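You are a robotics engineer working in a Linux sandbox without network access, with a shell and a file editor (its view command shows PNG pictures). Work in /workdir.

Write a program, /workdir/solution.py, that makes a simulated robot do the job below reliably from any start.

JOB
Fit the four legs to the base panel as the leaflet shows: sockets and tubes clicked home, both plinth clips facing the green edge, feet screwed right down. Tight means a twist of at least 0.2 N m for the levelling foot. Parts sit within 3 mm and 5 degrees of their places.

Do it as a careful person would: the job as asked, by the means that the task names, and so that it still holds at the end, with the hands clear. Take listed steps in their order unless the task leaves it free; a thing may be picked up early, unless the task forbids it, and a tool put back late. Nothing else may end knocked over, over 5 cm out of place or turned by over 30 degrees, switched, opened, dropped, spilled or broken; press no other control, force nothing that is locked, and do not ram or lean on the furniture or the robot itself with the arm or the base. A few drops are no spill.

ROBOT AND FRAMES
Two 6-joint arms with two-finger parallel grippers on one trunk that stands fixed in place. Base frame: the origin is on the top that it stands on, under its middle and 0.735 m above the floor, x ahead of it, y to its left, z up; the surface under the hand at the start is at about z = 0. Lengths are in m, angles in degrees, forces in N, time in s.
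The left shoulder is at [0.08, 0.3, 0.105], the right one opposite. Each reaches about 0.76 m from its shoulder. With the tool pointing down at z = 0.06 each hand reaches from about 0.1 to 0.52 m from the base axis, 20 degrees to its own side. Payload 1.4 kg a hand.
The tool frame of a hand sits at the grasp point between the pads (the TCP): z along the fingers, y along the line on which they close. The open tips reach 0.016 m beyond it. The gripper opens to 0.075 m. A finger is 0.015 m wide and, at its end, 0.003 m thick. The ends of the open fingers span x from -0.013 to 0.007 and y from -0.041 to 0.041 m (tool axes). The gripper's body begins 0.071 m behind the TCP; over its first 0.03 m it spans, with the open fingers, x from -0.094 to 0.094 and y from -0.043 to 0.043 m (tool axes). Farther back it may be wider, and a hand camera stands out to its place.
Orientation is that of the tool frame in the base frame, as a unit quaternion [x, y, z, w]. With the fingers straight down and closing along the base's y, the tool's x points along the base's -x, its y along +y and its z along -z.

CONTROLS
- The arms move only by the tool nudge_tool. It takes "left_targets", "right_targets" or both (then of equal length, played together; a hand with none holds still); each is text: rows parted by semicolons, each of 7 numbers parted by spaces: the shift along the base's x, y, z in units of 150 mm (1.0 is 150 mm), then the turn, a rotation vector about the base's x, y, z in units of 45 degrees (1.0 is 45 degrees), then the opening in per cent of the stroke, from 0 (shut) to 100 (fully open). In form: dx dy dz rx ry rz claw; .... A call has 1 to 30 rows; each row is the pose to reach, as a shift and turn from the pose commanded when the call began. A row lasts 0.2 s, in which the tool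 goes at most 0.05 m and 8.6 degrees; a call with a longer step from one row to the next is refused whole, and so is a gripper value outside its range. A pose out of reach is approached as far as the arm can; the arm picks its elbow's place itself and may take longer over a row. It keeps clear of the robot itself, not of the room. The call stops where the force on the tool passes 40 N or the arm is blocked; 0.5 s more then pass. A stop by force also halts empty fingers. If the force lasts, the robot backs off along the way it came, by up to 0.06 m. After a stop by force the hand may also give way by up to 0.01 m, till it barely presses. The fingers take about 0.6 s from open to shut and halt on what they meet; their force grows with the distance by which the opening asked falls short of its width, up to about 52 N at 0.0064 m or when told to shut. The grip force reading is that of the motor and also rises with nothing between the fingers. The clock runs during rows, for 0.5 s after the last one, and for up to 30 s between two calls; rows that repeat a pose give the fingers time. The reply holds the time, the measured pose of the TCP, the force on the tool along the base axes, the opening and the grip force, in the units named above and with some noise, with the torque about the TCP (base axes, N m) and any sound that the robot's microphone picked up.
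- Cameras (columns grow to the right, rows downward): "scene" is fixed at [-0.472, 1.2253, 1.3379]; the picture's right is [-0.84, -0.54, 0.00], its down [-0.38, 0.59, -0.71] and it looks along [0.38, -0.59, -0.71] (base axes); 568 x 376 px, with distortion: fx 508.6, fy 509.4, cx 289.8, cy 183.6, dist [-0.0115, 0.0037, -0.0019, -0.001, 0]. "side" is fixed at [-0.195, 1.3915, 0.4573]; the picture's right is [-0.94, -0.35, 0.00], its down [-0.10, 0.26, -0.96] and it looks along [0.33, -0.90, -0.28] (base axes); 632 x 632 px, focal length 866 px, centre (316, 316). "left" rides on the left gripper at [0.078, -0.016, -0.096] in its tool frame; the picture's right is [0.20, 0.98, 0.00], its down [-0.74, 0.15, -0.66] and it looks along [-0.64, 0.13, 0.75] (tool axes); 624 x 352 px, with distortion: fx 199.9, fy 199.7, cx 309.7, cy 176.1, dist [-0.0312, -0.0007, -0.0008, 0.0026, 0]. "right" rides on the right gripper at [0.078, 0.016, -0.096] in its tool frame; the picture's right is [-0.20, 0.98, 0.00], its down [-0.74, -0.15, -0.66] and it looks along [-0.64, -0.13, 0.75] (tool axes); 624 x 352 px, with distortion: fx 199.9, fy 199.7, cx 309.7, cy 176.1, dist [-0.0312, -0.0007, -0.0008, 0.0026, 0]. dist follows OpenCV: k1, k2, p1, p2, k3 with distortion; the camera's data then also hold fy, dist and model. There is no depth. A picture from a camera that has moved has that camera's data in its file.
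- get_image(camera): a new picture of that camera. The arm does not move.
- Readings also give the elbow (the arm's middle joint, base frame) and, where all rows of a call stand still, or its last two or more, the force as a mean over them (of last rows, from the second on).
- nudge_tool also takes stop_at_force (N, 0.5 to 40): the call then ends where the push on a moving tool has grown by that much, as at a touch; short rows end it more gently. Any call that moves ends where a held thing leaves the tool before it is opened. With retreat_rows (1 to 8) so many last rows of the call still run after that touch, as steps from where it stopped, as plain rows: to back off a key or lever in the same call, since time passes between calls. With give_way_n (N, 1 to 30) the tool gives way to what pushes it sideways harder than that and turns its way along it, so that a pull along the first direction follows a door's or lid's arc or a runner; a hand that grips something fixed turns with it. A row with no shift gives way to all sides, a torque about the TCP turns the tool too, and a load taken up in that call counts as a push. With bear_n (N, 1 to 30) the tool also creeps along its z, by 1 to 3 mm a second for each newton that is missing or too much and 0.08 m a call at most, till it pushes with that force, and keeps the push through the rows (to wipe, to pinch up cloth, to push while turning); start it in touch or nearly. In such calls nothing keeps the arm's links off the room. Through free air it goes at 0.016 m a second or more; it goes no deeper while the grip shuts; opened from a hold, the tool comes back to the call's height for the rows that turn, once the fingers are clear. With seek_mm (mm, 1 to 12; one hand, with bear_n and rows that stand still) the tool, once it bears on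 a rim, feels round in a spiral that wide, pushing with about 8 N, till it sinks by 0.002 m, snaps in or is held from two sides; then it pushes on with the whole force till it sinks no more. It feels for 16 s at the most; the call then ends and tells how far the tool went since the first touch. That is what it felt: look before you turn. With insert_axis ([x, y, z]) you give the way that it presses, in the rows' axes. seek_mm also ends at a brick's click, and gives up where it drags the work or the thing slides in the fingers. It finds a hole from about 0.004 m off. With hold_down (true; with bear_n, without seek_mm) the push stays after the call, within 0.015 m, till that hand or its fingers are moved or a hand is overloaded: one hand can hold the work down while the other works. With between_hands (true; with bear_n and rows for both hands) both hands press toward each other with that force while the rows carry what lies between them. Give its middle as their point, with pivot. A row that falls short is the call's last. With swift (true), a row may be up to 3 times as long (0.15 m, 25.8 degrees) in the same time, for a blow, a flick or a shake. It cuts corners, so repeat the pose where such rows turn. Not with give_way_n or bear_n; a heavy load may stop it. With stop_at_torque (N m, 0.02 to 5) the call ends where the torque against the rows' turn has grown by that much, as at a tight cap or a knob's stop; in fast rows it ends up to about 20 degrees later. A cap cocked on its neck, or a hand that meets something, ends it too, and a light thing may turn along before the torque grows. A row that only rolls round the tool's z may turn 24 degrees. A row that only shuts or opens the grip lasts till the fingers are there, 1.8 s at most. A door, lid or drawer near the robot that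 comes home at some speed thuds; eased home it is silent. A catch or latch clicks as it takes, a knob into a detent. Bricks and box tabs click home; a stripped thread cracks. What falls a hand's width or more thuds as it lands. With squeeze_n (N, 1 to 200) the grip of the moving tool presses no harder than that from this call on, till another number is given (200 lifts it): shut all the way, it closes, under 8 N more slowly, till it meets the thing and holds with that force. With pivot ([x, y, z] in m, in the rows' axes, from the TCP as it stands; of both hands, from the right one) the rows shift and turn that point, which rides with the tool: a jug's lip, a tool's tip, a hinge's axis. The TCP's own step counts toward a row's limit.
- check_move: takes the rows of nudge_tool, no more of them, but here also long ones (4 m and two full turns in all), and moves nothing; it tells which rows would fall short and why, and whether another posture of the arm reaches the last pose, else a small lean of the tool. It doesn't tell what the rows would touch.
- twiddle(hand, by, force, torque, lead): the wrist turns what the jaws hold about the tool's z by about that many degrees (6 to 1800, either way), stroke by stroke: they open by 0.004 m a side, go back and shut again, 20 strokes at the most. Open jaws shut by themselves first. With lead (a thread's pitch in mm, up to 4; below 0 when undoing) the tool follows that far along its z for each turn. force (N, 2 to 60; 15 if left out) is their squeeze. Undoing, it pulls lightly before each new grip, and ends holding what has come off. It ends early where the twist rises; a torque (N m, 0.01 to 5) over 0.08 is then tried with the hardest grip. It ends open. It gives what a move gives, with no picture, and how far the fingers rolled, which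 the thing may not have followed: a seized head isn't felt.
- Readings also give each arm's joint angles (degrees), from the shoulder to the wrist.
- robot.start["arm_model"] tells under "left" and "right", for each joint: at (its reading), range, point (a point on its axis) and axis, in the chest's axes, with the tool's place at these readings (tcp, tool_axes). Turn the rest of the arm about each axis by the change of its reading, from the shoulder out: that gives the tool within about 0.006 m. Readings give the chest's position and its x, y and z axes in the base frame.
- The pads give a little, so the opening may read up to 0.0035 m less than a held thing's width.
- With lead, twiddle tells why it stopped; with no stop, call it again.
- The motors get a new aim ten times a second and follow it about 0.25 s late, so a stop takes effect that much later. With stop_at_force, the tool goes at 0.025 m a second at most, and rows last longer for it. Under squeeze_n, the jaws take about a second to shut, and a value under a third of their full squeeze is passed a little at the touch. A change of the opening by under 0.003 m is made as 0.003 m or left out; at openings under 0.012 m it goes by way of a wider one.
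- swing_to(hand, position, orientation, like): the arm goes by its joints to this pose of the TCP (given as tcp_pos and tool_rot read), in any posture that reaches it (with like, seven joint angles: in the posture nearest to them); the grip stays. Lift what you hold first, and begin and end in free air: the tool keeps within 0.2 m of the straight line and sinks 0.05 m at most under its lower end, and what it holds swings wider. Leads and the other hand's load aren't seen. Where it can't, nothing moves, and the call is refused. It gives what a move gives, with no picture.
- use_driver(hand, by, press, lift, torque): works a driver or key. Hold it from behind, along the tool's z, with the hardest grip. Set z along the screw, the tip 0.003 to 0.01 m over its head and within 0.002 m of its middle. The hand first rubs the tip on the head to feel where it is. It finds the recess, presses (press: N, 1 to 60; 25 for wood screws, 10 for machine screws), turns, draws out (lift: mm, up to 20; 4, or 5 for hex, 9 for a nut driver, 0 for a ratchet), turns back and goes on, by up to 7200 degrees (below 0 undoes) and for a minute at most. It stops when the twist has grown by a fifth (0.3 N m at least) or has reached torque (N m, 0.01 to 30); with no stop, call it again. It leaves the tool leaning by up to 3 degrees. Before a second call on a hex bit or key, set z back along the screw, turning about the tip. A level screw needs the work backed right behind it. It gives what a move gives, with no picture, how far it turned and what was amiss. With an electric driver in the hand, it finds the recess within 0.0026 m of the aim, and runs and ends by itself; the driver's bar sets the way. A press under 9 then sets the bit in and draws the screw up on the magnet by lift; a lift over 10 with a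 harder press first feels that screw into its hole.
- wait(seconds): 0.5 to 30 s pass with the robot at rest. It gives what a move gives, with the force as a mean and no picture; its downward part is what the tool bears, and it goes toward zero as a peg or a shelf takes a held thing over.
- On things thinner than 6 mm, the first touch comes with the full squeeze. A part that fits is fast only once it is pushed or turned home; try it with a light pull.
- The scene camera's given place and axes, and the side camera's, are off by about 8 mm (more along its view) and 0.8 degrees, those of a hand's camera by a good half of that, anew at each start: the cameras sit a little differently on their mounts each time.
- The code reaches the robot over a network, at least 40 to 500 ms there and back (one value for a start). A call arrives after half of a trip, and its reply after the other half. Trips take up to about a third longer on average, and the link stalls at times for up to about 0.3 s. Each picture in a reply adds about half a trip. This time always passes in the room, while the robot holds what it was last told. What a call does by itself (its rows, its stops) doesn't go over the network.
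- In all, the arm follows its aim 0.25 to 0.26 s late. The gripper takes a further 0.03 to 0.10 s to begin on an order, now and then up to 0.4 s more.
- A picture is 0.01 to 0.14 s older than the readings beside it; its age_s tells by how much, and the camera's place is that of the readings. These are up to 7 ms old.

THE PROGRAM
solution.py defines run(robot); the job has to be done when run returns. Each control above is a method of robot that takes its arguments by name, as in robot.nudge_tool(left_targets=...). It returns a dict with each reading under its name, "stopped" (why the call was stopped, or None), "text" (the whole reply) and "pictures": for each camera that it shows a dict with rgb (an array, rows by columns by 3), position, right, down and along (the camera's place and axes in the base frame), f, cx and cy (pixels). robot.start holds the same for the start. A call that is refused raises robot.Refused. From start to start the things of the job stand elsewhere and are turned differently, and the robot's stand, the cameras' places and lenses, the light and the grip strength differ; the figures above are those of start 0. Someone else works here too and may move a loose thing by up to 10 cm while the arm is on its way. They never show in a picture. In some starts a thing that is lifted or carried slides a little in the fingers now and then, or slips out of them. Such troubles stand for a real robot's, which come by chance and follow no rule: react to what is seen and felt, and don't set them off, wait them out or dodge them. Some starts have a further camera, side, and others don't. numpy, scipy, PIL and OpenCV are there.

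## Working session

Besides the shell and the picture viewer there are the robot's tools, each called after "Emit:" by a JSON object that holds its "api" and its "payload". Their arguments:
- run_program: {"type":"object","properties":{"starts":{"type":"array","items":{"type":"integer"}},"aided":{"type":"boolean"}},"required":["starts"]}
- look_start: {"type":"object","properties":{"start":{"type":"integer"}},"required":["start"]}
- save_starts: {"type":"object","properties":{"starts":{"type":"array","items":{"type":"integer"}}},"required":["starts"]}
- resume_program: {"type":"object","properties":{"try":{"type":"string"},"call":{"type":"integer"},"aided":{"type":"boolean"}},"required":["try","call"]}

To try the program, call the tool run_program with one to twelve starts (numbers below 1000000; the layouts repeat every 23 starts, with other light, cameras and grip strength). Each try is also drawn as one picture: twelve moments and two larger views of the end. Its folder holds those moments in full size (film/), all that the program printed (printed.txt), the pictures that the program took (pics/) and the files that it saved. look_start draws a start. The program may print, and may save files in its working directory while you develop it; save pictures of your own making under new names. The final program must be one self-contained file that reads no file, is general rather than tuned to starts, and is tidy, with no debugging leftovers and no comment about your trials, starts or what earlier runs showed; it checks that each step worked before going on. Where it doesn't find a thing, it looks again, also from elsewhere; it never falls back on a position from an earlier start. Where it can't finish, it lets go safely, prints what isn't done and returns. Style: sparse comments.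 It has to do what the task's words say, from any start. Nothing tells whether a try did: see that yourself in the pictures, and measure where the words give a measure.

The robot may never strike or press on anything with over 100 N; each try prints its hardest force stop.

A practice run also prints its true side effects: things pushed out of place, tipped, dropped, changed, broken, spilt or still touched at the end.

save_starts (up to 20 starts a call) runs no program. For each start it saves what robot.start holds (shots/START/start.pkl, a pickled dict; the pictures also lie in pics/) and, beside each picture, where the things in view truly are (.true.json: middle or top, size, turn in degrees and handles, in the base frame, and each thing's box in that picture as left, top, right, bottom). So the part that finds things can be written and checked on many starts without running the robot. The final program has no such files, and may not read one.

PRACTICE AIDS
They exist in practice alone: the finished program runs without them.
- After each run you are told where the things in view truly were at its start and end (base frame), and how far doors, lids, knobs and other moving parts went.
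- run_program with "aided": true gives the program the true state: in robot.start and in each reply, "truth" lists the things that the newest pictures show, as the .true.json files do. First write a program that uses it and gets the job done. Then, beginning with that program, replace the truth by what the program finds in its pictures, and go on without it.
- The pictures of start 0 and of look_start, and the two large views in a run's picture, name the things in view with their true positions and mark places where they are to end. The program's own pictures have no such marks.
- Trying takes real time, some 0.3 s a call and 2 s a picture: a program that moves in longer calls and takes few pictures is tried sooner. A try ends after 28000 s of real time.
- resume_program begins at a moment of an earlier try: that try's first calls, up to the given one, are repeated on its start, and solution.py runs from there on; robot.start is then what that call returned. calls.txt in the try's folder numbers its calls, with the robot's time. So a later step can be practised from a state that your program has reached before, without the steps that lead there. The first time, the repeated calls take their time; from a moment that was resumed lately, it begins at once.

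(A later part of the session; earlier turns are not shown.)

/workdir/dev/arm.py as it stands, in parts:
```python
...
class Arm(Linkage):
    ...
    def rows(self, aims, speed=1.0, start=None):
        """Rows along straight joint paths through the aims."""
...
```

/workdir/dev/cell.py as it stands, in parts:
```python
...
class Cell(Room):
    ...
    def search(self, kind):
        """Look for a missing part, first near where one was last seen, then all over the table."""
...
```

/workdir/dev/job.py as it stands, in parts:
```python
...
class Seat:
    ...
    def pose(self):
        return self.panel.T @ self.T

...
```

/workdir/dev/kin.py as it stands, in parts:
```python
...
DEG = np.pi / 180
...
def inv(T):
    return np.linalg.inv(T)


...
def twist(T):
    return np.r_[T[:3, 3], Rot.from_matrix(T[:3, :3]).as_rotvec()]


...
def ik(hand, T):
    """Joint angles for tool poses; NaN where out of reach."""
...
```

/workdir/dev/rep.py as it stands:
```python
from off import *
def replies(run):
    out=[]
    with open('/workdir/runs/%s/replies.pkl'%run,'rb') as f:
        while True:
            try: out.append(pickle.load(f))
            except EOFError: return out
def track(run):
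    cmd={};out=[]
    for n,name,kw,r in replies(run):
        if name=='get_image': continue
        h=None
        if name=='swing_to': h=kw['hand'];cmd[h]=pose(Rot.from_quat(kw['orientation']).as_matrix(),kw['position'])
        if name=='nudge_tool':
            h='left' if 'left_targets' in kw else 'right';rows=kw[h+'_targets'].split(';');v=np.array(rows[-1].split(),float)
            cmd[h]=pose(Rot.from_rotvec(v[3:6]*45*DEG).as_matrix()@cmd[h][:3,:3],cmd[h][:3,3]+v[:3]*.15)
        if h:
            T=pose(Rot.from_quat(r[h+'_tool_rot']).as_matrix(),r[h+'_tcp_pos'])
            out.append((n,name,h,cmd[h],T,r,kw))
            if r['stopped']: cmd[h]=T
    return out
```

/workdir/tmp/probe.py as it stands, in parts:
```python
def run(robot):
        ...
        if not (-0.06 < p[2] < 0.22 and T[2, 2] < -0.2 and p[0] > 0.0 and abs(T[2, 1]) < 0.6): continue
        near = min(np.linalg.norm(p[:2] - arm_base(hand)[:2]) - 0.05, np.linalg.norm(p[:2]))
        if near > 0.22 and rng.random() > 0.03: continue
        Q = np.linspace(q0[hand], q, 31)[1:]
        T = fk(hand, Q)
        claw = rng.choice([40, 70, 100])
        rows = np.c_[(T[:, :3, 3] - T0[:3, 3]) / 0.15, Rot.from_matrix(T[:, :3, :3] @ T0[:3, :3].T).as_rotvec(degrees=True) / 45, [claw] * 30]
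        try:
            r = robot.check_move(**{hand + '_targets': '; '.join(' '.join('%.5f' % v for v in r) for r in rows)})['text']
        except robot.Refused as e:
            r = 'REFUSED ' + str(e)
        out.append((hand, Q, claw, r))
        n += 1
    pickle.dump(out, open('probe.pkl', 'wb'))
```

```bash
cd /workdir/runs; grep "spin\|said\|TROUBLE\|crash\|Error" $(ls -d 0*_start7 | tail -1)/notes.txt | tr -d "'{}(),:" | cut -c1-230
```

```text
1353 #547 spin free [0.2 0.18] [3.0 1.1 0.8] -4.656 cket -29.0 1 0.029 tube 41.0 1 0.077 foot 152.0 1 [0.455 -0.018 0.122] 111.0
1355 #550 spin press 2 [0.18 0.11] [3.4 1.3 2.7] -5.089 cket -29.0 1 0.029 tube 41.0 1 0.077 foot 152.0 1 [0.454 -0.018 0.122] 111.0
1358 #553 spin press 4 [0.14 0.09] [2.2 0.8 4.1] -5.207 cket -29.0 1 0.029 tube 41.0 1 0.077 foot 152.0 1 [0.454 -0.018 0.122] 111.0
1360 #556 spin press 6 [0.09 0.06] [2.6 1.0 6.3] -5.342 cket -29.0 1 0.029 tube 40.0 1 0.077 foot 152.0 1 [0.454 -0.019 0.122] 112.0
1363 #559 spin turn 6 [0.19 0.21] [2.6 1.0 5.7] -9.048 cket -33.0 1 0.028 tube 37.0 1 0.077 foot 148.0 1 [0.454 -0.019 0.122] 111.0
1366 #562 spin turn 6 [0.2 0.19] [2.5 0.8 5.8] -12.93 cket -37.0 1 0.028 tube 33.0 1 0.077 foot 144.0 1 [0.455 -0.019 0.122] 111.0
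1369 #565 spin turn 6 [0.26 0.25] [2.5 1.0 6.0] -16.83 cket -41.0 1 0.028 tube 29.0 1 0.077 foot 140.0 1 [0.455 -0.019 0.122] 111.0
1372 #568 spin turn 6 [0.28 0.24] [2.8 0.7 5.7] -20.84 cket -45.0 0 0.028 tube 25.0 0 0.077 foot 136.0 1 [0.455 -0.02 0.122] 111.0
1374 #571 spin turn 6 [0.26 0.22] [2.7 0.8 5.5] -24.8 cket -49.0 0 0.028 tube 21.0 0 0.077 foot 132.0 0 [0.455 -0.02 0.122] 111.0
1377 #574 spin turn 6 [0.29 0.21] [2.9 0.8 5.7] -28.93 cket -53.0 0 0.028 tube 17.0 0 0.077 foot 128.0 0 [0.454 -0.02 0.122] 111.0
1380 #577 spin turn 6 [0.28 0.24] [2.6 0.7 5.7] -33.13 cket -57.0 0 0.028 tube 13.0 0 0.077 foot 124.0 0 [0.454 -0.02 0.122] 111.0
1383 #580 spin turn 6 [0.31 0.22] [2.2 0.2 6.0] -36.61 cket -61.0 0 0.028 tube 9.0 0 0.077 foot 120.0 0 [0.455 -0.02 0.122] 111.0
1387 #583 spin pull 3 [0.22 0.24] [3.2 1.2 -2.3] -46.81 cket -71.0 1 0.028 tube -1.0 1 0.077 foot 110.0 1 [0.455 -0.02 0.122] 111.0
1390 #586 spin pull 3 [0.2 0.23] [1.5 0.5 -3.1] -56.84 cket -81.0 1 0.028 tube -11.0 1 0.077 foot 100.0 1 [0.455 -0.019 0.122] 111.0
1394 #589 spin pull 3 [0.22 0.23] [-1.1 -1.9 -5.0] -67.23 cket -91.0 0 0.029 tube -21.0 0 0.077 foot 90.0 0 [0.455 -0.02 0.122] 111.0
1398 #592 spin turn 9 [0.22 0.21] [-0.2 -1.4 7.8] -71.6 cket -96.0 0 0.028 tube -26.0 0 0.077 foot 85.0 0 [0.455 -0.021 0.122] 111.0
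1401 #595 spin turn 9 [0.2 0.22] [-0.6 -1.8 7.8] -75.36 cket -100.0 0 0.028 tube -30.0 0 0.077 foot 81.0 0 [0.455 -0.02 0.122] 111.0
1404 #598 spin turn 9 [0.23 0.21] [-0.6 -1.2 8.0] -79.04 cket -103.0 0 0.028 tube -33.0 0 0.077 foot 77.0 0 [0.455 -0.02 0.122] 110.0
1406 #601 spin turn 9 [0.34 0.22] [-0.6 -2.1 7.9] -83.35 cket -106.0 0 0.028 tube -36.0 0 0.077 foot 73.0 0 [0.455 -0.02 0.122] 109.0
1409 #604 spin turn 9 [0.32 0.21] [-0.1 -1.6 8.1] -87.46 cket -109.0 0 0.028 tube -39.0 0 0.077 foot 69.0 0 [0.455 -0.021 0.122] 108.0
1412 #607 spin turn 9 [0.3 0.25] [-0.9 -2.3 8.1] -91.2 cket -113.0 0 0.028 tube -43.0 0 0.077 foot 65.0 0 [0.455 -0.02 0.122] 108.0
1415 #610 spin turn 9 [0.32 0.24] [-0.6 -2.5 8.1] -95.46 cket -117.0 0 0.028 tube -47.0 0 0.077 foot 61.0 0 [0.455 -0.02 0.122] 108.0
1418 #613 spin turn 9 [0.32 0.23] [-1.0 -2.4 8.0] -99.4 cket -121.0 0 0.028 tube -51.0 0 0.077 foot 57.0 0 [0.455 -0.02 0.122] 108.0
1437 #625 spin turn 14 [0.31 0.27] [1.8 0.1 13.8] -19.19 cket -131.0 1 0.028 tube -61.0 1 0.077 foot 39.0 1 [0.453 -0.021 0.122] 100.0
1441 #628 spin turn 14 [0.28 0.25] [2.0 0.4 13.4] -38.8 cket -151.0 0 0.028 tube -81.0 1 0.077 foot 19.0 1 [0.454 -0.02 0.122] 100.0
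1444 #629 said [stopped in row 9 right hand the arm was blocked; the commanded pose is now the measured one]
1444 #629 spin stopped the right arm stopped in row 9 right hand the arm was blocked; the commanded pose is now the measured one
1445 #631 spin turn 14 [0.13 0.04] [-0.62 -1.0 0.42] -58.3 cket -171.0 1 0.028 tube -101.0 1 0.077 foot -1.0 1 [0.455 -0.019 0.122] 100.0
1451 #634 spin turn 14 [0.3 0.27] [-1.5 -2.0 14.3] -78.69 cket 169.0 1 0.028 tube -121.0 1 0.077 foot -21.0 1 [0.456 -0.019 0.122] 100.0
1455 #637 spin turn 14 [0.33 0.23] [-1.0 -1.8 14.0] -98.83 cket 149.0 1 0.029 tube -141.0 1 0.077 foot -41.0 1 [0.456 -0.019 0.122] 100.0
1473 #649 spin side 0 6 -4 [0.38 0.22] [2.7 -4.5 4.8] -17.73 cket 130.0 1 0.029 tube -160.0 2 0.077 foot -60.0 2 [0.455 -0.018 0.122] 100.0
1479 #652 spin side 0 -6 -4 [0.3 0.28] [1.5 4.2 5.6] -39.78 cket 109.0 1 0.028 tube 179.0 1 0.077 foot -81.0 1 [0.455 -0.023 0.122] 100.0
1483 #655 spin side -7 0 -4 [0.31 0.25] [4.8 -0.9 7.1] -57.41 cket 91.0 0 0.028 tube 161.0 0 0.077 foot -99.0 0 [0.454 -0.021 0.122] 100.0
1488 #658 spin side 0 10 -4 [0.3 0.26] [-0.9 -9.2 3.6] -75.59 cket 73.0 1 0.028 tube 142.0 1 0.077 foot -117.0 1 [0.455 -0.017 0.122] 101.0
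1493 #661 spin side 0 0 -4 [0.23 0.2] [-1.3 -2.2 3.9] -98.47 cket 50.0 1 0.028 tube 120.0 1 0.077 foot -140.0 1 [0.455 -0.021 0.122] 100.0
```

```bash
cd /workdir/dev; python3 - <<'E'
from rep import *
import rep
def track2(run):
    cmd={};out=[]
    for n,name,kw,r in replies(run):
        if name in('get_image','check_move'): continue
        h=None
        if name=='swing_to': h=kw['hand'];cmd[h]=pose(Rot.from_quat(kw['orientation']).as_matrix(),kw['position'])
        if name=='nudge_tool':
            h='left' if 'left_targets' in kw else 'right';rows=kw[h+'_targets'].split(';')
            if h not in cmd: continue
            m=re.search(r'stopped in row (\d+)',r['text'])
            v=np.array(rows[int(m[1])-1 if m else -1].split(),float)
            cmd[h]=pose(Rot.from_rotvec(v[3:6]*45*DEG).as_matrix()@cmd[h][:3,:3],cmd[h][:3,3]+v[:3]*.15)
        if h:
            T=pose(Rot.from_quat(r[h+'_tool_rot']).as_matrix(),r[h+'_tcp_pos'])
            d=twist(inv(T)@cmd[h]);out.append((run,n,round(np.linalg.norm(d[:3]),3),round(np.linalg.norm(d[3:])/DEG,1),(r['stopped'] or '')[:50],((ik(h,cmd[h])-ik(h,T))/DEG).round().tolist(),len(kw.get(h+'_targets','').split(';'))))
            if r['stopped']: cmd[h]=T
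    return out
A=[]
for run in sorted(glob.glob('/workdir/runs/01[1-9]*')):
    if '014' not in run: A+=track2(run.split('/')[-1])
for a in A:
    if 'blocked' in a[4]: print(a)
print()
for a in sorted([a for a in A if not a[4]],key=lambda a:-a[3])[:10]: print(a)
print()
for a in sorted([a for a in A if not a[4]],key=lambda a:-a[2])[:6]: print(a)
E
```

```text
Traceback (most recent call last):
  File "<stdin>", line 22, in <module>
  File "<stdin>", line 5, in track2
  File "/workdir/dev/rep.py", line 4, in replies
    with open('/workdir/runs/%s/replies.pkl'%run,'rb') as f:
         ~~~~^^^^^^^^^^^^^^^^^^^^^^^^^^^^^^^^^^^^^^^^^
FileNotFoundError: [Errno 2] No such file or directory: '/workdir/runs/011_start0/replies.pkl'
```

```bash
cd /workdir/dev; ls; wc -l *.py; ls ../runs | tail -30
```

```text
arm.py
build.py
cell.py
debug.py
ed.py
find.py
job.py
kin.py
lib.py
off.py
old
plan.py
rep.py
room.py
shapes.py
sheet.py
t12.py
t13.py
t14.py
t15.py
t16.py
t17.py
t18.py
t19.py
t2.py
t20.py
t21.py
t22.py
t4.py
t5.py
v.py
vis.py
world.py
   205 arm.py
    14 build.py
   189 cell.py
   109 debug.py
     2 ed.py
   169 find.py
   317 job.py
   190 kin.py
    30 lib.py
    29 off.py
    95 plan.py
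    21 rep.py
    96 room.py
    43 shapes.py
    14 sheet.py
     9 t12.py
    23 t13.py
    10 t14.py
    14 t15.py
     5 t16.py
    14 t17.py
    24 t18.py
    38 t19.py
    34 t2.py
    17 t20.py
    32 t21.py
     7 t22.py
    23 t4.py
    21 t5.py
    15 v.py
   175 vis.py
   189 world.py
  2173 total
008_start11
008_start2
008_start3
008_start4
008_start5
008_start6
008_start7
008_start8
008_start9
009_start3
010_start3
011_start0
011_start3
012_start12
012_start3
012_start5
012_start7
013_start12
013_start3
013_start5
013_start7
014_start0
014_start1
014_start2
014_start3
015_start7
016_start7
017_start7
018_start7
019_start7
```

```bash
cd /workdir/dev; cat job.py
```

```text
# The job

HALF = {'socket': 0.022, 'tube': 0.0535, 'clip': 0.009, 'foot': 0.021}


class Seat:
    """Where one part of one leg belongs; the part first meets the leg when it is higher by entry."""
    LEVEL = {'socket': 0.010, 'tube': 0.058, 'clip': 0.041, 'foot': 0.105}
    ENTRY = {'socket': 0.012, 'tube': 0.0275, 'clip': 0.0795, 'foot': 0.0275}

    def __init__(self, panel, kind, hole):
        self.panel, self.kind, self.hole, self.below, self.part, self.done = panel, kind, hole, [], None, False
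        self.T = pose(rz(np.pi), Panel.holes[hole] + self.LEVEL[kind] * EZ)
        self.entry = self.ENTRY[kind]
        self.release = {'clip': 0.01, 'foot': self.entry - 0.005}.get(kind, 0.0)
        self.push = {'socket': 1.0, 'tube': 0.2}.get(kind, 0.0)

    @property
    def pose(self):
        return self.panel.T @ self.T

    def miss(self, part):
        """The part's lower end sideways, its height above its place, and its lean."""
        T = inv(self.pose) @ part.pose
        return np.r_[apply(T, -HALF[self.kind] * EZ)[:2], T[2, 3], T[:2, 2]]


PITCH = 0.003
MM = np.array([1e3, 1e3, 1e3, 57.3, 57.3, 57.3])


class Job(Cell):
    def choose(self, seats):
        """The part, arm and grasp for the first seat, such that all of these seats are served best."""
        kind = seats[0].kind
        loose = [p for p in self.parts if p.kind == kind and p.parent is None]
        ways = [(arm, grasp) for arm in self.arms for grasp in GRASPS[kind]]
        picks = np.array([[pick_costs(self, arm, part, grasp).min() for arm, grasp in ways] for part in loose])
        places = np.array([[seat_costs(self, arm, loose[0], grasp.T, grasp.opening, seat).min() for arm, grasp in ways] for seat in seats])
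        one_armed = (places.reshape(len(seats), 1, 2, -1).min(3) + picks.reshape(len(loose), 2, -1).min(2)).min(2)
        costs = np.minimum((places[:, None] + picks).min(2), np.minimum(one_armed + REGRASP, 4 * REGRASP))
        costs[0] += NEVER * (picks.min(1) >= NEVER)
        j = linear_sum_assignment(costs)[1][0]
        note('choose', costs)
        part, total, self.rests = loose[j], picks[j] + places[0], None
        if total.min() > REGRASP:
            *self.rests, to_go = detours(self, part, ways, places[0])
            total = picks[j] + to_go
        if total.min() >= NEVER:
            raise Halted('no %s can be reached' % kind)
        return part, *ways[total.argmin()]

    def reach(self, arm, part, grasp, turn):
        """Bring the open fingers round the part."""
        def tool():
            return part.pose @ turn @ grasp.T

        note('reach', arm.hand, part.kind, part.pose[:3, 3], 'tilt', grasp.tilt)
        self.clear_for(arm)
        self.travel(arm, arm.readings_for(backed(tool(), 0.055)), grasp.opening)
        tolerance = np.r_[0.0015, 0.002, 0.0012, [3 * DEG] * 3]
        if part.parent is None:
            part.loosen(part.unrest())
        if not self.observe(arm, [part])[part].sound and part.parent is None:
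            self.drop(part)
            raise Halted('the %s has moved' % part.kind)
        arm.low = True
        arm.slide(backed(tool(), 0.003))
        arm.align(np.eye(4), tool(), tolerance)
        self.observe(arm, [part])
        arm.align(np.eye(4), tool(), 1.3 * tolerance)

    def clasp(self, arm, part, grasp, turn):
        arm.grip(0.0, 200)
        arm.wait()
        note('gripped', arm.width, twist(inv(part.pose @ turn @ grasp.T) @ arm.pose) * MM)
        if abs(arm.width + 0.001 - grasp.width) > 0.005:
            if part.parent is None:
                self.drop(part)
            raise Halted('the fingers missed the %s' % part.kind)
        part.T = part.T @ turn
        part.attach(arm)
        arm.held, arm.grasp, arm.held_width = part, grasp, arm.width
        part.loosen(np.r_[0.0007, 0.006, 0.0007, 5 * DEG, 2 * DEG, 5 * DEG])
        axis = part.T[:3, 2]
        part.bind(np.array([np.r_[EY, 0, 0, 0], np.r_[0, 0, 0, np.cross(axis, EY)]]),
                  np.array([inv(grasp.T)[1, 3] - part.T[1, 3], -axis[1]]), [0.0002, 0.4 * DEG])

    def fetch(self, seats):
        kind = seats[0].kind
        if self.missing(kind):
            self.search(kind)
        if not any(p.kind == kind and p.parent is None for p in self.parts):
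            raise Halted('no %s was found' % kind)
        part, arm, grasp = self.choose(seats)
        turn = TURNS[pick_costs(self, arm, part, grasp).argmin()]
        self.reach(arm, part, grasp, turn)
        self.clasp(arm, part, grasp, turn)
        arm.slide(raised(arm.pose, 0.03))
        arm.low = False
        self.check_hold(arm)

    def check_hold(self, arm):
        """See how the part sits in the fingers; it may have slid."""
        part = arm.held
        part.loosen(np.r_[0.0003, 0, 0.0003, 0, 0.5 * DEG, 0])
        fit = self.observe(arm, [part])[part]
        if not fit.sound:
            part.loosen(np.r_[0.004, 0, 0.004, 0, 10 * DEG, 0])
            fit = self.observe(arm, [part])[part]
        note('in hand', arm.width, twist(part.T @ arm.grasp.T) * MM, fit.sound)

    def let_go(self, arm, parent):
        part, arm.held = arm.held, None
        part.attach(parent)
        part.loosen(spread(0.001, 0.001, 1, 1))
        arm.grip(arm.grasp.opening)
        arm.slide(raised(arm.pose, 0.09) if parent and part.kind == 'clip' else backed(arm.pose, 0.055))
        arm.low = False

    def put_down(self, arm):
        """Lay the held part where it can be taken up again in a better way."""
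        part = arm.held
        poses, rest = self.rests or (resting_places(self, part), 0)
        costs = stances(self, arm, part.kind, poses, inv(part.T), arm.grasp.opening, [part]) + np.reshape(rest, (-1, 1))
        i, k = np.unravel_index(costs.argmin(), costs.shape)
        note('put down', costs.min(), poses[i][:3, 3], poses[i][:3, 2])
        if costs.min() >= NEVER:
            raise Halted('there is no room to put the %s down' % part.kind)
        goal = poses[i] @ TURNS[k]
        self.travel(arm, arm.readings_for(raised(goal, 0.03) @ inv(part.T)))
        self.check_hold(arm)
        arm.low = True
        arm.slide(raised(goal, 0.008) @ inv(part.T))
        arm.align(part.T, goal, np.r_[0.005, 0.005, 0.003, 2 * DEG, 2 * DEG, 6 * DEG], hover=0.006)
        arm.sink(part.pose[:3, 3], part.pose[2, 3] - goal[2, 3] + 0.001)
        self.let_go(arm, None)
        part.T = pose(goal[:3, :3], np.r_[part.T[:2, 3], goal[2, 3]])
        self.belief.reset(part.slot, part.unrest())
        self.observe(arm, [part])

    def engage(self, arm, seat, turn, height, slack):
        """Line the held part up over what it meets at this height above its place, and lower it a little way in."""
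        part, tip = arm.held, shift(-HALF[seat.kind] * EZ)
        tolerance = np.r_[slack, slack, 0.003, 1.5 * DEG, 1.5 * DEG, (2 if part.kind == 'clip' else 6) * DEG]
        for _ in range(4):
            arm.slide(raised(seat.pose @ turn, height + 0.009) @ inv(part.T), 0.3)
            for _ in range(4):
                self.check_hold(arm)
                if arm.align(part.T @ tip, raised(seat.pose @ turn, height) @ tip, tolerance, hover=0.006) == 0:
                    break
            note('hover', seat.miss(part) * MM[:5])
            arm.sink(part.pose[:3, 3], seat.miss(part)[2] - height + 0.003)
            note('sunk', seat.miss(part) * MM[:5], arm.force)
            if np.linalg.norm(seat.miss(part)[:2]) < 0.001 + 2 * slack:
                arm.bear(arm.readings_for(raised(seat.pose @ turn, height - 0.012) @ inv(part.T)), part.pose[:3, 3], 6 * (part.kind == 'socket'))
                note('tried', seat.miss(part) * MM[:5], arm.force)
                if seat.miss(part)[2] < height - 0.0045 or part.kind == 'foot':
                    return
        raise Halted('the %s does not go in' % part.kind)

    def press_home(self, arm, seat, turn):
        """Push harder and harder till the part snaps in."""
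        part = arm.held
        q = arm.readings_for(seat.pose @ turn @ inv(part.T))
        for force in (3, 12, 17, 22, 27, 32, 36):
            given = arm.bear(q, seat.pose[:3, 3], force)
            note('push', given, seat.miss(part) * MM[:5], arm.force, arm.width)
            if 'snap' in arm.heard or given < force:
                break
        arm.bear(q, seat.pose[:3, 3], 0, 0.3)

    def thread_clip(self, arm, seat, turn):
        part = arm.held
        self.engage(arm, seat, turn, seat.entry - 0.0335, 0.0005)
        for height in (0.025, 0.012, 0.006):
            arm.slide(raised(seat.pose @ turn, height) @ inv(part.T), 0.15)
            note('clip', seat.miss(part) * MM[:5], twist(inv(seat.pose) @ part.pose)[5] / DEG, arm.force)
            self.check_hold(arm)
        seat.done = True

    def stroke(self, arm, seat, hold, start, length, height):
        """Turn the gripped foot clockwise, following its thread down."""
        angles = np.linspace(0, length, 2 + int(length / (8 * DEG)))[1:]
        tool = raised(seat.pose @ pose(rz(start - angles)), (height - 0.001 - PITCH * angles / (2 * np.pi))[:, None]) @ hold
        arm.follow(arm.readings_for(tool), 0.9)
        note('stroke', twist(inv(tool[-1]) @ arm.pose) * MM, arm.force, arm.torque, arm.width)

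    def screw(self, seat):
        part = seat.part
        options = [(*sweep(seat_costs(self, arm, part, grasp.T, STROKE, seat, 0.0)), arm, grasp) for arm in self.arms for grasp in GRASPS['foot']]
        start, length, arm, grasp = max(options, key=lambda o: o[1] - 0.001 * o[3].tilt)
        note('screw', arm.hand, grasp.tilt, start / DEG, length / DEG)
        part.T = raised(seat.T, seat.miss(part)[2])
        self.reach(arm, part, grasp, pose(rz(start)))
        for k in range(STROKES):
            height = seat.miss(part)[2]
            arm.grip(0.0, 12)
            self.stroke(arm, seat, grasp.T, start, length, height)
            arm.grip(STROKE)
            part.T = raised(part.T, -PITCH * length / (2 * np.pi))
            part.loosen(spread(0.0002, 0.0015, 0.3, 0))
            angles = np.linspace(length, 0, 2 + int(length / (8 * DEG)))[1:]
            arm.follow(arm.readings_for(raised(seat.pose @ pose(rz(start - angles)), seat.miss(part)[2]) @ grasp.T))
            self.observe(arm, [part])
            note('foot', seat.miss(part) * MM[:5])
            note('truth', arm, part)
            arm.align(np.eye(4), raised(seat.pose @ pose(rz(start)), seat.miss(part)[2]) @ grasp.T, np.r_[0.002, 0.002, 0.0015, 3 * DEG, 3 * DEG, 5 * DEG])
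        arm.slide(backed(arm.pose, 0.055))
        arm.low, seat.done = False, True

    def deliver(self, arm, seat):
        part = arm.held
        costs = seat_costs(self, arm, part, inv(part.T), arm.grasp.opening, seat)
        note('deliver', seat.hole, costs.min())
        if costs.min() > (3 * REGRASP if self.rests is None else self.rests[1].min()):
            return self.put_down(arm)
        start, length = sweep(costs) if part.kind == 'foot' and costs.min() < 20 else (costs.argmin() * 10 * DEG, 0)
        turn = pose(rz(start))
        self.travel(arm, arm.readings_for(raised(seat.pose @ turn, seat.entry + 0.025) @ inv(part.T)))
        self.check_hold(arm)
        arm.low = True
        self.engage(arm, seat, turn, seat.entry, 0.001 if part.kind == 'clip' else 0.0006)
        seat.part, part.below = part, seat.below
        if part.kind == 'clip':
            self.thread_clip(arm, seat, turn)
        elif part.kind == 'foot':
            self.check_hold(arm)
            note('truth', arm, part)
            self.stroke(arm, seat, inv(part.T), start, length, seat.miss(part)[2])
        else:
            self.press_home(arm, seat, turn)
        self.leave(arm, seat)

    def leave(self, arm, seat):
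        self.panel.loosen(spread(0.0004, 0, 0, 0.1))
        self.let_go(arm, self.panel)
        seat.done |= seat.push > 0 and 'snap' in arm.heard
        self.observe(arm, [seat.part])
        note('left', seat.miss(seat.part) * MM[:5], twist(inv(seat.pose) @ seat.part.pose)[5] / DEG)
        note('truth', arm, seat.part)

    def finish(self, seat):
        """Take a part that stands on its leg in the best grasp for the rest of the work."""
        part = seat.part
        if part.kind == 'foot':
            return self.screw(seat)
        part.T = raised(seat.T, seat.miss(part)[2])
        options = [(pick_costs(self, arm, part, grasp, push=1.0)[0], arm, grasp) for arm in self.arms for grasp in GRASPS[part.kind]]
        costs, arm, grasp = min(options, key=lambda o: o[0].min())
        turn = TURNS[costs.argmin()]
        self.reach(arm, part, grasp, turn)
        self.clasp(arm, part, grasp, turn)
        self.press_home(arm, seat, turn)
        self.leave(arm, seat)

    def recover(self, seat):
        """Get the hands into free air after a step that went wrong."""
        for arm in self.arms:
            arm.wait()
            if arm.held and arm.held is seat.part:
                self.leave(arm, seat)
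            elif arm.held and arm.width < arm.held_width - 0.012:
                self.drop(arm.held)
                arm.held = None
            if arm.low:
                arm.low = False
                if arm.held:
                    arm.slide(raised(arm.pose, 0.03))
                else:
                    arm.grip(max(arm.opening, min(arm.width + 0.012, STROKE)))
                    arm.slide(backed(arm.pose, 0.055))

    def serve(self, seats):
        seat, trouble = seats[0], None
        for arm in self.arms:
            arm.heard = ''
        seat.below = [s.part for s in self.seats if s.hole == seat.hole and s.done]
        for _ in range(14):
            holder = next((arm for arm in self.arms if arm.held), None)
            try:
                if trouble:
                    trouble = None
                    self.recover(seat)
                elif holder:
                    self.deliver(holder, seat)
                elif seat.part:
                    self.finish(seat)
                else:
                    self.fetch(seats)
            except Halted as why:
                note('TROUBLE', why)
                trouble = why
            if seat.done:
                return
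        raise Halted('gave up on a %s' % seat.kind)

    def work(self):
        if self.panel is None:
            self.survey()
            self.seats = [Seat(self.panel, kind, hole) for kind in STAGES for hole in ((0, 1) if kind == 'clip' else (2, 3, 0, 1))]
        for seat in self.seats:
            if not seat.done:
                note('checkpoint', self)
                self.serve([s for s in self.seats if s.kind == seat.kind and not s.done])


STAGES, STROKES = list(COUNT), 30


def run(robot):
    try:
        Job(robot).work()
    except Halted as why:
        print('Not done:', why)
```

```bash
cd /workdir/dev; cat kin.py vis.py shapes.py
```

```text
import re

import cv2
import numpy as np
from scipy.optimize import linear_sum_assignment
from scipy.spatial.transform import Rotation as Rot

DEG = np.pi / 180
EX, EY, EZ = np.eye(3)


# Geometry

def spin(axis, a):
    R = np.zeros(np.shape(a) + (3, 3))
    i, j = (axis + 1) % 3, (axis + 2) % 3
    R[..., axis, axis] = 1
    R[..., i, i] = R[..., j, j] = np.cos(a)
    R[..., j, i], R[..., i, j] = np.sin(a), -np.sin(a)
    return R


def rx(a):
    return spin(0, a)


def ry(a):
    return spin(1, a)


def rz(a):
    return spin(2, a)


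def pose(R, p=(0, 0, 0)):
    T = np.zeros(np.broadcast_shapes(np.shape(R)[:-2], np.shape(p)[:-1]) + (4, 4))
    T[..., :3, :3], T[..., :3, 3], T[..., 3, 3] = R, p, 1
    return T


def shift(p):
    return pose(np.eye(3), p)


def inv(T):
    return np.linalg.inv(T)


def apply(T, P):
    if T.ndim == 2:
        return P @ T[:3, :3].T + T[:3, 3]
    return P @ np.swapaxes(T[..., :3, :3], -1, -2) + T[..., None, :3, 3]


def unit(v):
    return v / np.maximum(np.linalg.norm(v, axis=-1, keepdims=True), 1e-12)


def nudge(d):
    """The pose for a small shift d[:3] and turn d[3:]."""
    return pose(cv2.Rodrigues(np.array(d[3:], float))[0], d[:3])


def twist(T):
    return np.r_[T[:3, 3], Rot.from_matrix(T[:3, :3]).as_rotvec()]


def adjoint(T):
    x, y, z = T[:3, 3]
    A = np.zeros((6, 6))
    A[:3, :3] = A[3:, 3:] = T[:3, :3]
    A[:3, 3:] = np.array([[0, -z, y], [z, 0, -x], [-y, x, 0]]) @ T[:3, :3]
    return A


def ring(n):
    a = (np.arange(n) + 0.5) * 2 * np.pi / n
    return np.stack([np.cos(a), np.sin(a), np.zeros(n)], 1)


def wrap(a):
    return (a + np.pi) % (2 * np.pi) - np.pi


# Arm kinematics: yaw, shoulder, elbow, wrist pitch, wrist side, roll

UPPER, FORE, FORE_SET, WRIST = 0.264, 0.25224, 13.76 * DEG, 0.074
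TCP_IN_WRIST = np.array([0.044, 0.0, 0.1663])
SIGN = {'left': -1.0, 'right': 1.0}
LOW = np.array([-145, -88, 24, -88, -88, -118]) * DEG
HIGH = np.array([145, 118, 175, 88, 88, 118]) * DEG


def arm_base(hand):
    return np.array([0.06, -0.3 * SIGN[hand], 0.105])


def chain(hand, q):
    """Tool pose, and a point and the axis of each joint."""
    q0, q1, q2, q3, q4, q5 = np.moveaxis(q, -1, 0)
    R1 = rz(q0)
    s = arm_base(hand) + 0.02 * R1[..., 0]
    e = s + UPPER * (R1 @ ry(q1))[..., 2]
    w = e + FORE * (R1 @ ry(q1 + q2 - FORE_SET))[..., 2]
    R4 = R1 @ ry(q1 + q2 + q3)
    c = w + WRIST * R4[..., 2]
    R = R4 @ rx(q4) @ rz(q5)
    y = R1[..., 1]
    return (pose(R, c + R @ TCP_IN_WRIST), np.stack([0 * s + arm_base(hand), s, e, w, c, c], -2),
            np.stack([R1[..., 2], y, y, y, R4[..., 0], R[..., 2]], -2))


def fk(hand, q):
    return chain(hand, q)[0]


def ik(hand, T):
    """Joint angles for tool poses; NaN where out of reach."""
    R = T[..., :3, :3]
    c = T[..., :3, 3] - R @ TCP_IN_WRIST - arm_base(hand)
    q0 = np.arctan2(c[..., 1], c[..., 0])
    M = rz(-q0) @ R
    pitch = np.arctan2(M[..., 0, 2], M[..., 2, 2]) % (2 * np.pi)
    r = np.hypot(c[..., 0], c[..., 1]) - 0.02 - WRIST * np.sin(pitch)
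    z = c[..., 2] - WRIST * np.cos(pitch)
    k = (r * r + z * z - UPPER ** 2 - FORE ** 2) / (2 * UPPER * FORE)
    bend = np.arccos(np.where(np.abs(k) <= 1, k, np.nan))
    q1 = np.arctan2(r, z) - np.arctan2(FORE * np.sin(bend), UPPER + FORE * np.cos(bend))
    q2 = bend + FORE_SET
    return np.stack([q0, q1, q2, pitch - q1 - q2, -np.arcsin(np.clip(M[..., 1, 2], -1, 1)), np.arctan2(M[..., 1, 0], M[..., 1, 1])], -1)


def margin(q):
    return np.nan_to_num(np.minimum(q - LOW, HIGH - q).min(-1), nan=-1.0)


def point_jacobian(hand, q, p):
    """How the point p of the hand shifts, and how the hand turns, with each joint."""
    _, at, axes = chain(hand, q)
    return np.r_[np.cross(axes, p - at).T, axes.T]


def read_joints(hand, a):
    s = SIGN[hand]
    return np.array([s * a[0], a[1], a[3], a[4], s * (a[5] - 90), s * a[6]]) * DEG


def tool_rot(azimuth, tilt):
    """Fingers down, leaning by tilt so that they point toward azimuth; the camera is behind them."""
    return rz(azimuth) @ ry(np.pi - tilt)


def weight_torque(T, at, axes):
    spots = [(1.2, at[..., 1:3, :].mean(-2), 2), (0.9, at[..., 2:4, :].mean(-2), 3), (0.45, at[..., 3:5, :].mean(-2), 4),
             (0.35, at[..., 4, :], 5), (0.6, (T @ [-0.035, 0, -0.11, 1])[..., :3], 6)]
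    torque = np.zeros(at.shape[:-1])
    for mass, p, n in spots:
        arm = p[..., None, :] - at
        torque[..., :n] += 9.81 * mass * (axes[..., 1] * arm[..., 0] - axes[..., 0] * arm[..., 1])[..., :n]
    return torque


def camera_mount(hand):
    s = SIGN[hand]
    along, right = unit(np.array([-0.6423, -0.133 * s, 0.7549])), np.array([-0.2028 * s, 0.9792, 0])
    right = unit(right - along * (along @ right))
    return pose(np.array([right, np.cross(along, right), along]).T, [0.0788, 0.0156 * s, -0.0961])


FINGER = [(0.016, -0.010, 0.005, 0.003), (0.008, -0.016, 0.006, 0.0045), (0.0, -0.023, 0.006, 0.006), (-0.012, -0.032, 0.006, 0.009),
          (-0.024, -0.043, 0.007, 0.015), (-0.036, -0.055, 0.007, 0.02), (-0.046, -0.09, 0.007, 0.024), (-0.06, -0.094, 0.007, 0.028)]


def finger_points(opening, side):
    """Points on one finger; FINGER lists slices as (z, x from, x to, thickness)."""
    return np.array([[x, side * (opening / 2 + y), z] for z, x0, x1, thick in FINGER
                     for x in np.linspace(x0, x1, 2 + int((x1 - x0) / 0.02)) for y in (0, thick)])


def rail_points(opening):
    w = max(0.045, opening / 2 + 0.028)
    return np.array([[x, y, z] for x in (-0.094, -0.06, -0.025, 0.008) for y in np.linspace(-w, w, 5) for z in (-0.056, -0.08)])


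def hand_balls(hand, opening):
    """Balls (x, y, z, radius) in the tool frame that stand for the hand."""
    s = SIGN[hand]
    skin = np.vstack([finger_points(opening, -1), finger_points(opening, 1), rail_points(opening)])
    return np.vstack([np.c_[skin, np.zeros(len(skin))], [[-0.044, 0, z, 0.031] for z in (-0.1, -0.13, -0.16)],
                      [[-0.078, 0, -0.092, 0.024], [0.084, 0.018 * s, -0.107, 0.02], [0.05, 0.012 * s, -0.11, 0.008], [0.02, 0.008 * s, -0.113, 0.008]]])


# Shapes and pictures

class Shape:
    """A union of upright cylinders (r, z0, z1) and boxes (low, high)."""
    bias, contrast = 0.15, 0.15

    def __init__(self, cylinders=(), boxes=()):
        self.cylinders, self.boxes = cylinders, [np.array(b, float) for b in boxes]

    def depth(self, eye, D, grow=0.0):
        """Where the rays eye + t D enter the shape; inf if they miss it."""
        best = np.full(len(D), np.inf)
        D = np.where(np.abs(D) < 1e-9, 1e-9, D)
        a, b = D[:, 0] ** 2 + D[:, 1] ** 2, D[:, 0] * eye[0] + D[:, 1] * eye[1]
        for r, z0, z1 in self.cylinders:
            disc = b * b - a * (eye[0] ** 2 + eye[1] ** 2 - (r + grow) ** 2)
            root = np.sqrt(np.maximum(disc, 0))
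            ta, tb = (z0 - grow - eye[2]) / D[:, 2], (z1 + grow - eye[2]) / D[:, 2]
            near, far = np.maximum((-b - root) / a, np.minimum(ta, tb)), np.minimum((root - b) / a, np.maximum(ta, tb))
            best = np.where((disc > 0) & (near < far) & (far > 0), np.minimum(best, near), best)
        for lo, hi in self.boxes:
            ta, tb = (lo - grow - eye) / D, (hi + grow - eye) / D
            near, far = np.minimum(ta, tb).max(1), np.maximum(ta, tb).min(1)
            best = np.where((near < far) & (far > 0), np.minimum(best, near), best)
        return best

    def distance(self, P):
        """Signed distance of points to the shape."""
        r = np.hypot(P[..., 0], P[..., 1])
        sides = [np.stack([r - radius, np.maximum(z0 - P[..., 2], P[..., 2] - z1)], -1) for radius, z0, z1 in self.cylinders]
        sides += [np.maximum(lo - P, P - hi) for lo, hi in self.boxes]
        return np.min([np.linalg.norm(np.maximum(d, 0), axis=-1) + np.minimum(d.max(-1), 0) for d in sides], 0)

    def edges(self, eye, step):
        """Outline points, their tangents and the direction to the brighter side."""
        P, T, N = [], [], []
        d = np.hypot(eye[0], eye[1])
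        for r, z0, z1 in self.cylinders:
            c = ring(int(np.clip(2 * np.pi * r / step, 10, 90)))
            facing = c @ eye > r
            for z, up in ((z0, -1), (z1, 1)):
                k = c[facing != (up * (eye[2] - z) > 0)]
                P.append(r * k + z * EZ), T.append(np.cross(EZ, k)), N.append(k + up * EZ)
            if d > r:
                n = max(1, int((z1 - z0) / step))
                zs = z0 + (z1 - z0) * (np.arange(n) + 0.5) / n
                for s in (-1, 1):
                    k = rz(np.arctan2(eye[1], eye[0]) + s * np.arccos(r / d))[:, 0]
                    P.append(r * k + zs[:, None] * EZ), T.append(np.tile(EZ, (n, 1))), N.append(np.tile(k, (n, 1)))
        P, T, N = np.vstack(P), np.vstack(T), np.vstack(N)
        side = unit(np.cross(T, P - eye))
        side *= np.sign((side * N).sum(1))[:, None]
        free = np.isinf(self.depth(eye, P + 0.0002 * side - eye)) & np.isinf(self.depth(eye, P + 0.6 * step * side - eye))
        return P[free], T[free], side[free]


def stroke(a, b, n, bright):
    a, b = np.array(a, float), np.array(b, float)
    s = (np.arange(n)[:, None] + 0.5) / n
    return a + (b - a) * s, np.tile(unit(b - a), (n, 1)), np.tile(bright, (n, 1))


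class Shot:
    def __init__(self, pic):
        self.rgb = pic['rgb']
        self.f, self.c = np.array([pic['f'], pic.get('fy', pic['f'])]), np.array([pic['cx'], pic['cy']])
        self.dist = np.array(pic.get('dist', np.zeros(5)), float)
        self.gray = self.rgb.astype(np.float32).mean(2)
        self.gray /= np.percentile(self.gray, 80)
        self.h, self.w = self.gray.shape
        self.hidden = np.zeros((self.h, self.w), np.uint8)
        self.slopes = {}

    def project(self, Q):
        xy = Q[..., :2] / np.maximum(Q[..., 2:], 1e-3)
        x, y = xy[..., 0], xy[..., 1]
        k1, k2, p1, p2, k3 = self.dist
        r2 = np.minimum(x * x + y * y, 5.0)
        k = 1 + r2 * (k1 + r2 * (k2 + r2 * k3))
        return np.stack([x * k + 2 * p1 * x * y + p2 * (r2 + 2 * x * x), y * k + p1 * (r2 + 2 * y * y) + 2 * p2 * x * y], -1) * self.f + self.c

    def rays(self, uv):
        uv = np.asarray(uv, float).reshape(-1, 2)
        Q = np.c_[(uv - self.c) / self.f, np.ones(len(uv))]
        for _ in range(8):
            Q[:, :2] += (uv - self.project(Q)) / self.f
        return Q

    def sees(self, Q, border=3):
        uv = self.project(Q)
        ok = (Q[:, 2] > 0.02) & (uv >= border).all(1) & (uv[:, 0] < self.w - 1 - border) & (uv[:, 1] < self.h - 1 - border)
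        i = np.where(ok[:, None], uv + 0.5, 0).astype(int)
        return ok & (self.hidden[i[:, 1], i[:, 0]] == 0)

    def hide(self, Q, pixels):
        """Mask the convex hull of points in the camera's frame."""
        hull = [cv2.convexHull(self.project(Q[Q[:, 2] > 0.01]).astype(np.int32))]
        cv2.fillPoly(self.hidden, hull, 1)
        cv2.polylines(self.hidden, hull, True, 1, 2 * pixels)

    def slope(self, sigma):
        """Gradient of the root of the brightness, about 1 across an edge of full contrast."""
        if sigma not in self.slopes:
            g = cv2.GaussianBlur(np.sqrt(self.gray), (0, 0), sigma)
            gy, gx = np.gradient(g)
            self.slopes[sigma] = np.dstack([gx, gy]) * np.float32(2.5 * np.hypot(sigma, 0.8)) * (self.hidden == 0)[..., None]
        return self.slopes[sigma]


class Edges:
    """Edge points in the camera's frame, with how a small motion of them in that frame shows in the picture."""

    def __init__(self, shot, Q, T, N):
        self.shot, self.Q = shot, Q
        self.uv = shot.project(Q)
        A = np.stack([(shot.project(Q + 1e-6 * e) - self.uv) / 1e-6 for e in np.eye(3)], 2)
        t = unit(np.einsum('nij,nj->ni', A, T))
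        n = np.stack([-t[:, 1], t[:, 0]], 1)
        self.n = n * np.sign(np.einsum('ni,nij,nj->n', n, A, N))[:, None]
        self.flow = np.concatenate([A, np.cross(Q[:, None, :], A)], 2)
        self.J = np.einsum('ni,nij->nj', self.n, self.flow)

    def group(self, L, most, contrast):
        few = slice(None, None, 1 + len(self.Q) // most)
        return self.shot, self.uv[few], self.n[few] / contrast, self.flow[few] @ L

    def find(self, reach, least=0.02):
        """Offset along the normal to the best rise in brightness, and its height."""
        s = np.arange(-reach - 1.5, reach + 1.6, 0.5)
        t = np.stack([-self.n[:, 1], self.n[:, 0]], 1)
        line = self.uv[:, None, :] + s[None, :, None] * self.n[:, None, :]
        v = sum(cv2.remap(self.shot.gray, (line + k * t[:, None, :]).astype(np.float32), None, cv2.INTER_LINEAR, borderMode=cv2.BORDER_REPLICATE) for k in (-0.8, 0, 0.8)) / 3
        g = v[:, 4:] + v[:, 3:-1] - v[:, 1:-3] - v[:, :-4]
        s = s[2:-2]
        peak = (g[:, 1:-1] >= g[:, 2:]) & (g[:, 1:-1] > g[:, :-2])
        k = (np.sqrt(np.maximum(g[:, 1:-1], 0)) * peak * np.exp(-0.5 * (s[1:-1] / reach) ** 2)).argmax(1) + 1
        i = np.arange(len(k))
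        a, b, c = g[i, k - 1], g[i, k], g[i, k + 1]
        off = s[k] + 0.25 * np.clip((a - c) / np.minimum(a - 2 * b + c, -1e-9), -1, 1)
        return off, np.where(peak[i, k - 1] & (b > 2 * least), b / 2, 0)


def outline(shot, shape, X, others=(), pixels=2.5):
    """Edges of the shape at pose X in the camera's frame that the others leave clear."""
    eye = inv(X)[:3, 3]
    P, T, N = shape.edges(eye, pixels * np.linalg.norm(eye) / shot.f[0])
    Q = apply(X, P)
    ok = shot.sees(Q)
    for other, Y in others:
        if ok.any():
            Z = inv(Y)
            ok[ok] = np.isinf(other.depth(Z[:3, 3], Q[ok] @ Z[:3, :3].T, 2.0 * np.linalg.norm(Z[:3, 3]) / shot.f[0]))
    return Edges(shot, Q[ok], T[ok] @ X[:3, :3].T, N[ok] @ X[:3, :3].T)


def search(groups, rng, count=1500):
    """The standard-normal x for which edges lie best on the pictures'; a group is (shot, uv, normals, shift per x)."""
    k = groups[0][3].shape[2]
    reach = np.mean([np.sqrt((flow ** 2).sum((1, 2)).mean()) for *_, flow in groups])
    total = sum(len(uv) for _, uv, _, _ in groups)
    mean, root = np.zeros(k), np.eye(k)
    for sigma in [s for s in (5, 3.5, 2.5, 1.7, 1.2, 1.2) if s < max(reach / 2, 1.3)]:
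        x = (mean + rng.standard_normal((count, k)) @ root.T).astype(np.float32)
        x[0] = mean
        score = -0.002 * (x * x).sum(1)
        for shot, uv, n, flow in groups:
            p = uv.astype(np.float32) + (x @ flow.reshape(-1, k).T.astype(np.float32)).reshape(count, -1, 2)
            g = cv2.remap(shot.slope(sigma), p, None, cv2.INTER_LINEAR) * n.astype(np.float32)
            score += np.tanh(g[..., 0] + g[..., 1]).sum(1) / total
        top = x[np.argsort(-score)[:max(8, count // 40)]]
        mean = top[:4].mean(0)
        root = 1.2 * np.linalg.cholesky((top - mean).T @ (top - mean) / len(top) + 1e-4 * np.eye(k))
    return mean, score.max()


class Panel(Shape):
    """Origin in the middle of the top face; the green edge is at -x."""
    holes = np.array([[x, y, 0] for x in (-0.09, 0.09) for y in (-0.085, 0.085)])
    bias = 0.0

    def __init__(self):
        green, back, side = -0.126, 0.14, 0.132
        super().__init__(boxes=[([-back, -side, -0.018], [back, side, 0])])
        c = ring(20)
        parts = [stroke([green, -side, 0], [green, side, 0], 70, EX), stroke([back, -side, 0], [back, side, 0], 60, -EX)]
        parts += [stroke([green, s * side, 0], [back, s * side, 0], 60, -s * EY) for s in (-1, 1)]
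        parts += [(h + 0.0077 * c, np.cross(EZ, c), c) for h in self.holes]
        self.lines = [np.vstack(v).astype(float) for v in zip(*parts)]

    def edges(self, eye, step):
        return self.lines


class Clip(Shape):
    """Origin in the middle of the ring; the plate faces +x. Its top face is the bright one."""
    bias, contrast = 0.0, 0.05

    def __init__(self, bore=0.0175, rim=0.021, neck=0.007, inner=0.032, outer=0.035, wing=0.023, top=0.009):
        super().__init__([(rim, -top, top)], [([rim - 0.002, -neck, -top], [inner, neck, top]), ([inner, -wing, -top], [outer, wing, top])])
        c = ring(32)
        k = c[(c[:, 0] < 0) | (np.abs(c[:, 1]) * rim > neck + 0.003)]
        parts = [(bore * c + top * EZ, np.cross(EZ, c), c), (rim * k + top * EZ, np.cross(EZ, k), -k),
                 stroke([outer, -wing, top], [outer, wing, top], 14, -EX)]
        for s in (-1, 1):
            parts += [stroke([inner, s * (neck + 0.001), top], [inner, s * wing, top], 5, EX),
                      stroke([rim, s * neck, top], [inner, s * neck, top], 4, -s * EY)]
        self.lines = [np.vstack(v).astype(float) for v in zip(*parts)]

    def edges(self, eye, step):
        return self.lines


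SHAPES = {'panel': Panel(), 'clip': Clip(),
          'socket': Shape([(0.007, -0.022, -0.010), (0.029, -0.010, -0.0055), (0.0215, -0.0055, 0.022)]),
          'tube': Shape([(0.017, -0.0535, 0.02), (0.0151, 0.02, 0.0535)]),
          'foot': Shape([(0.0205, -0.021, 0.009), (0.0287, 0.009, 0.021)])}
```

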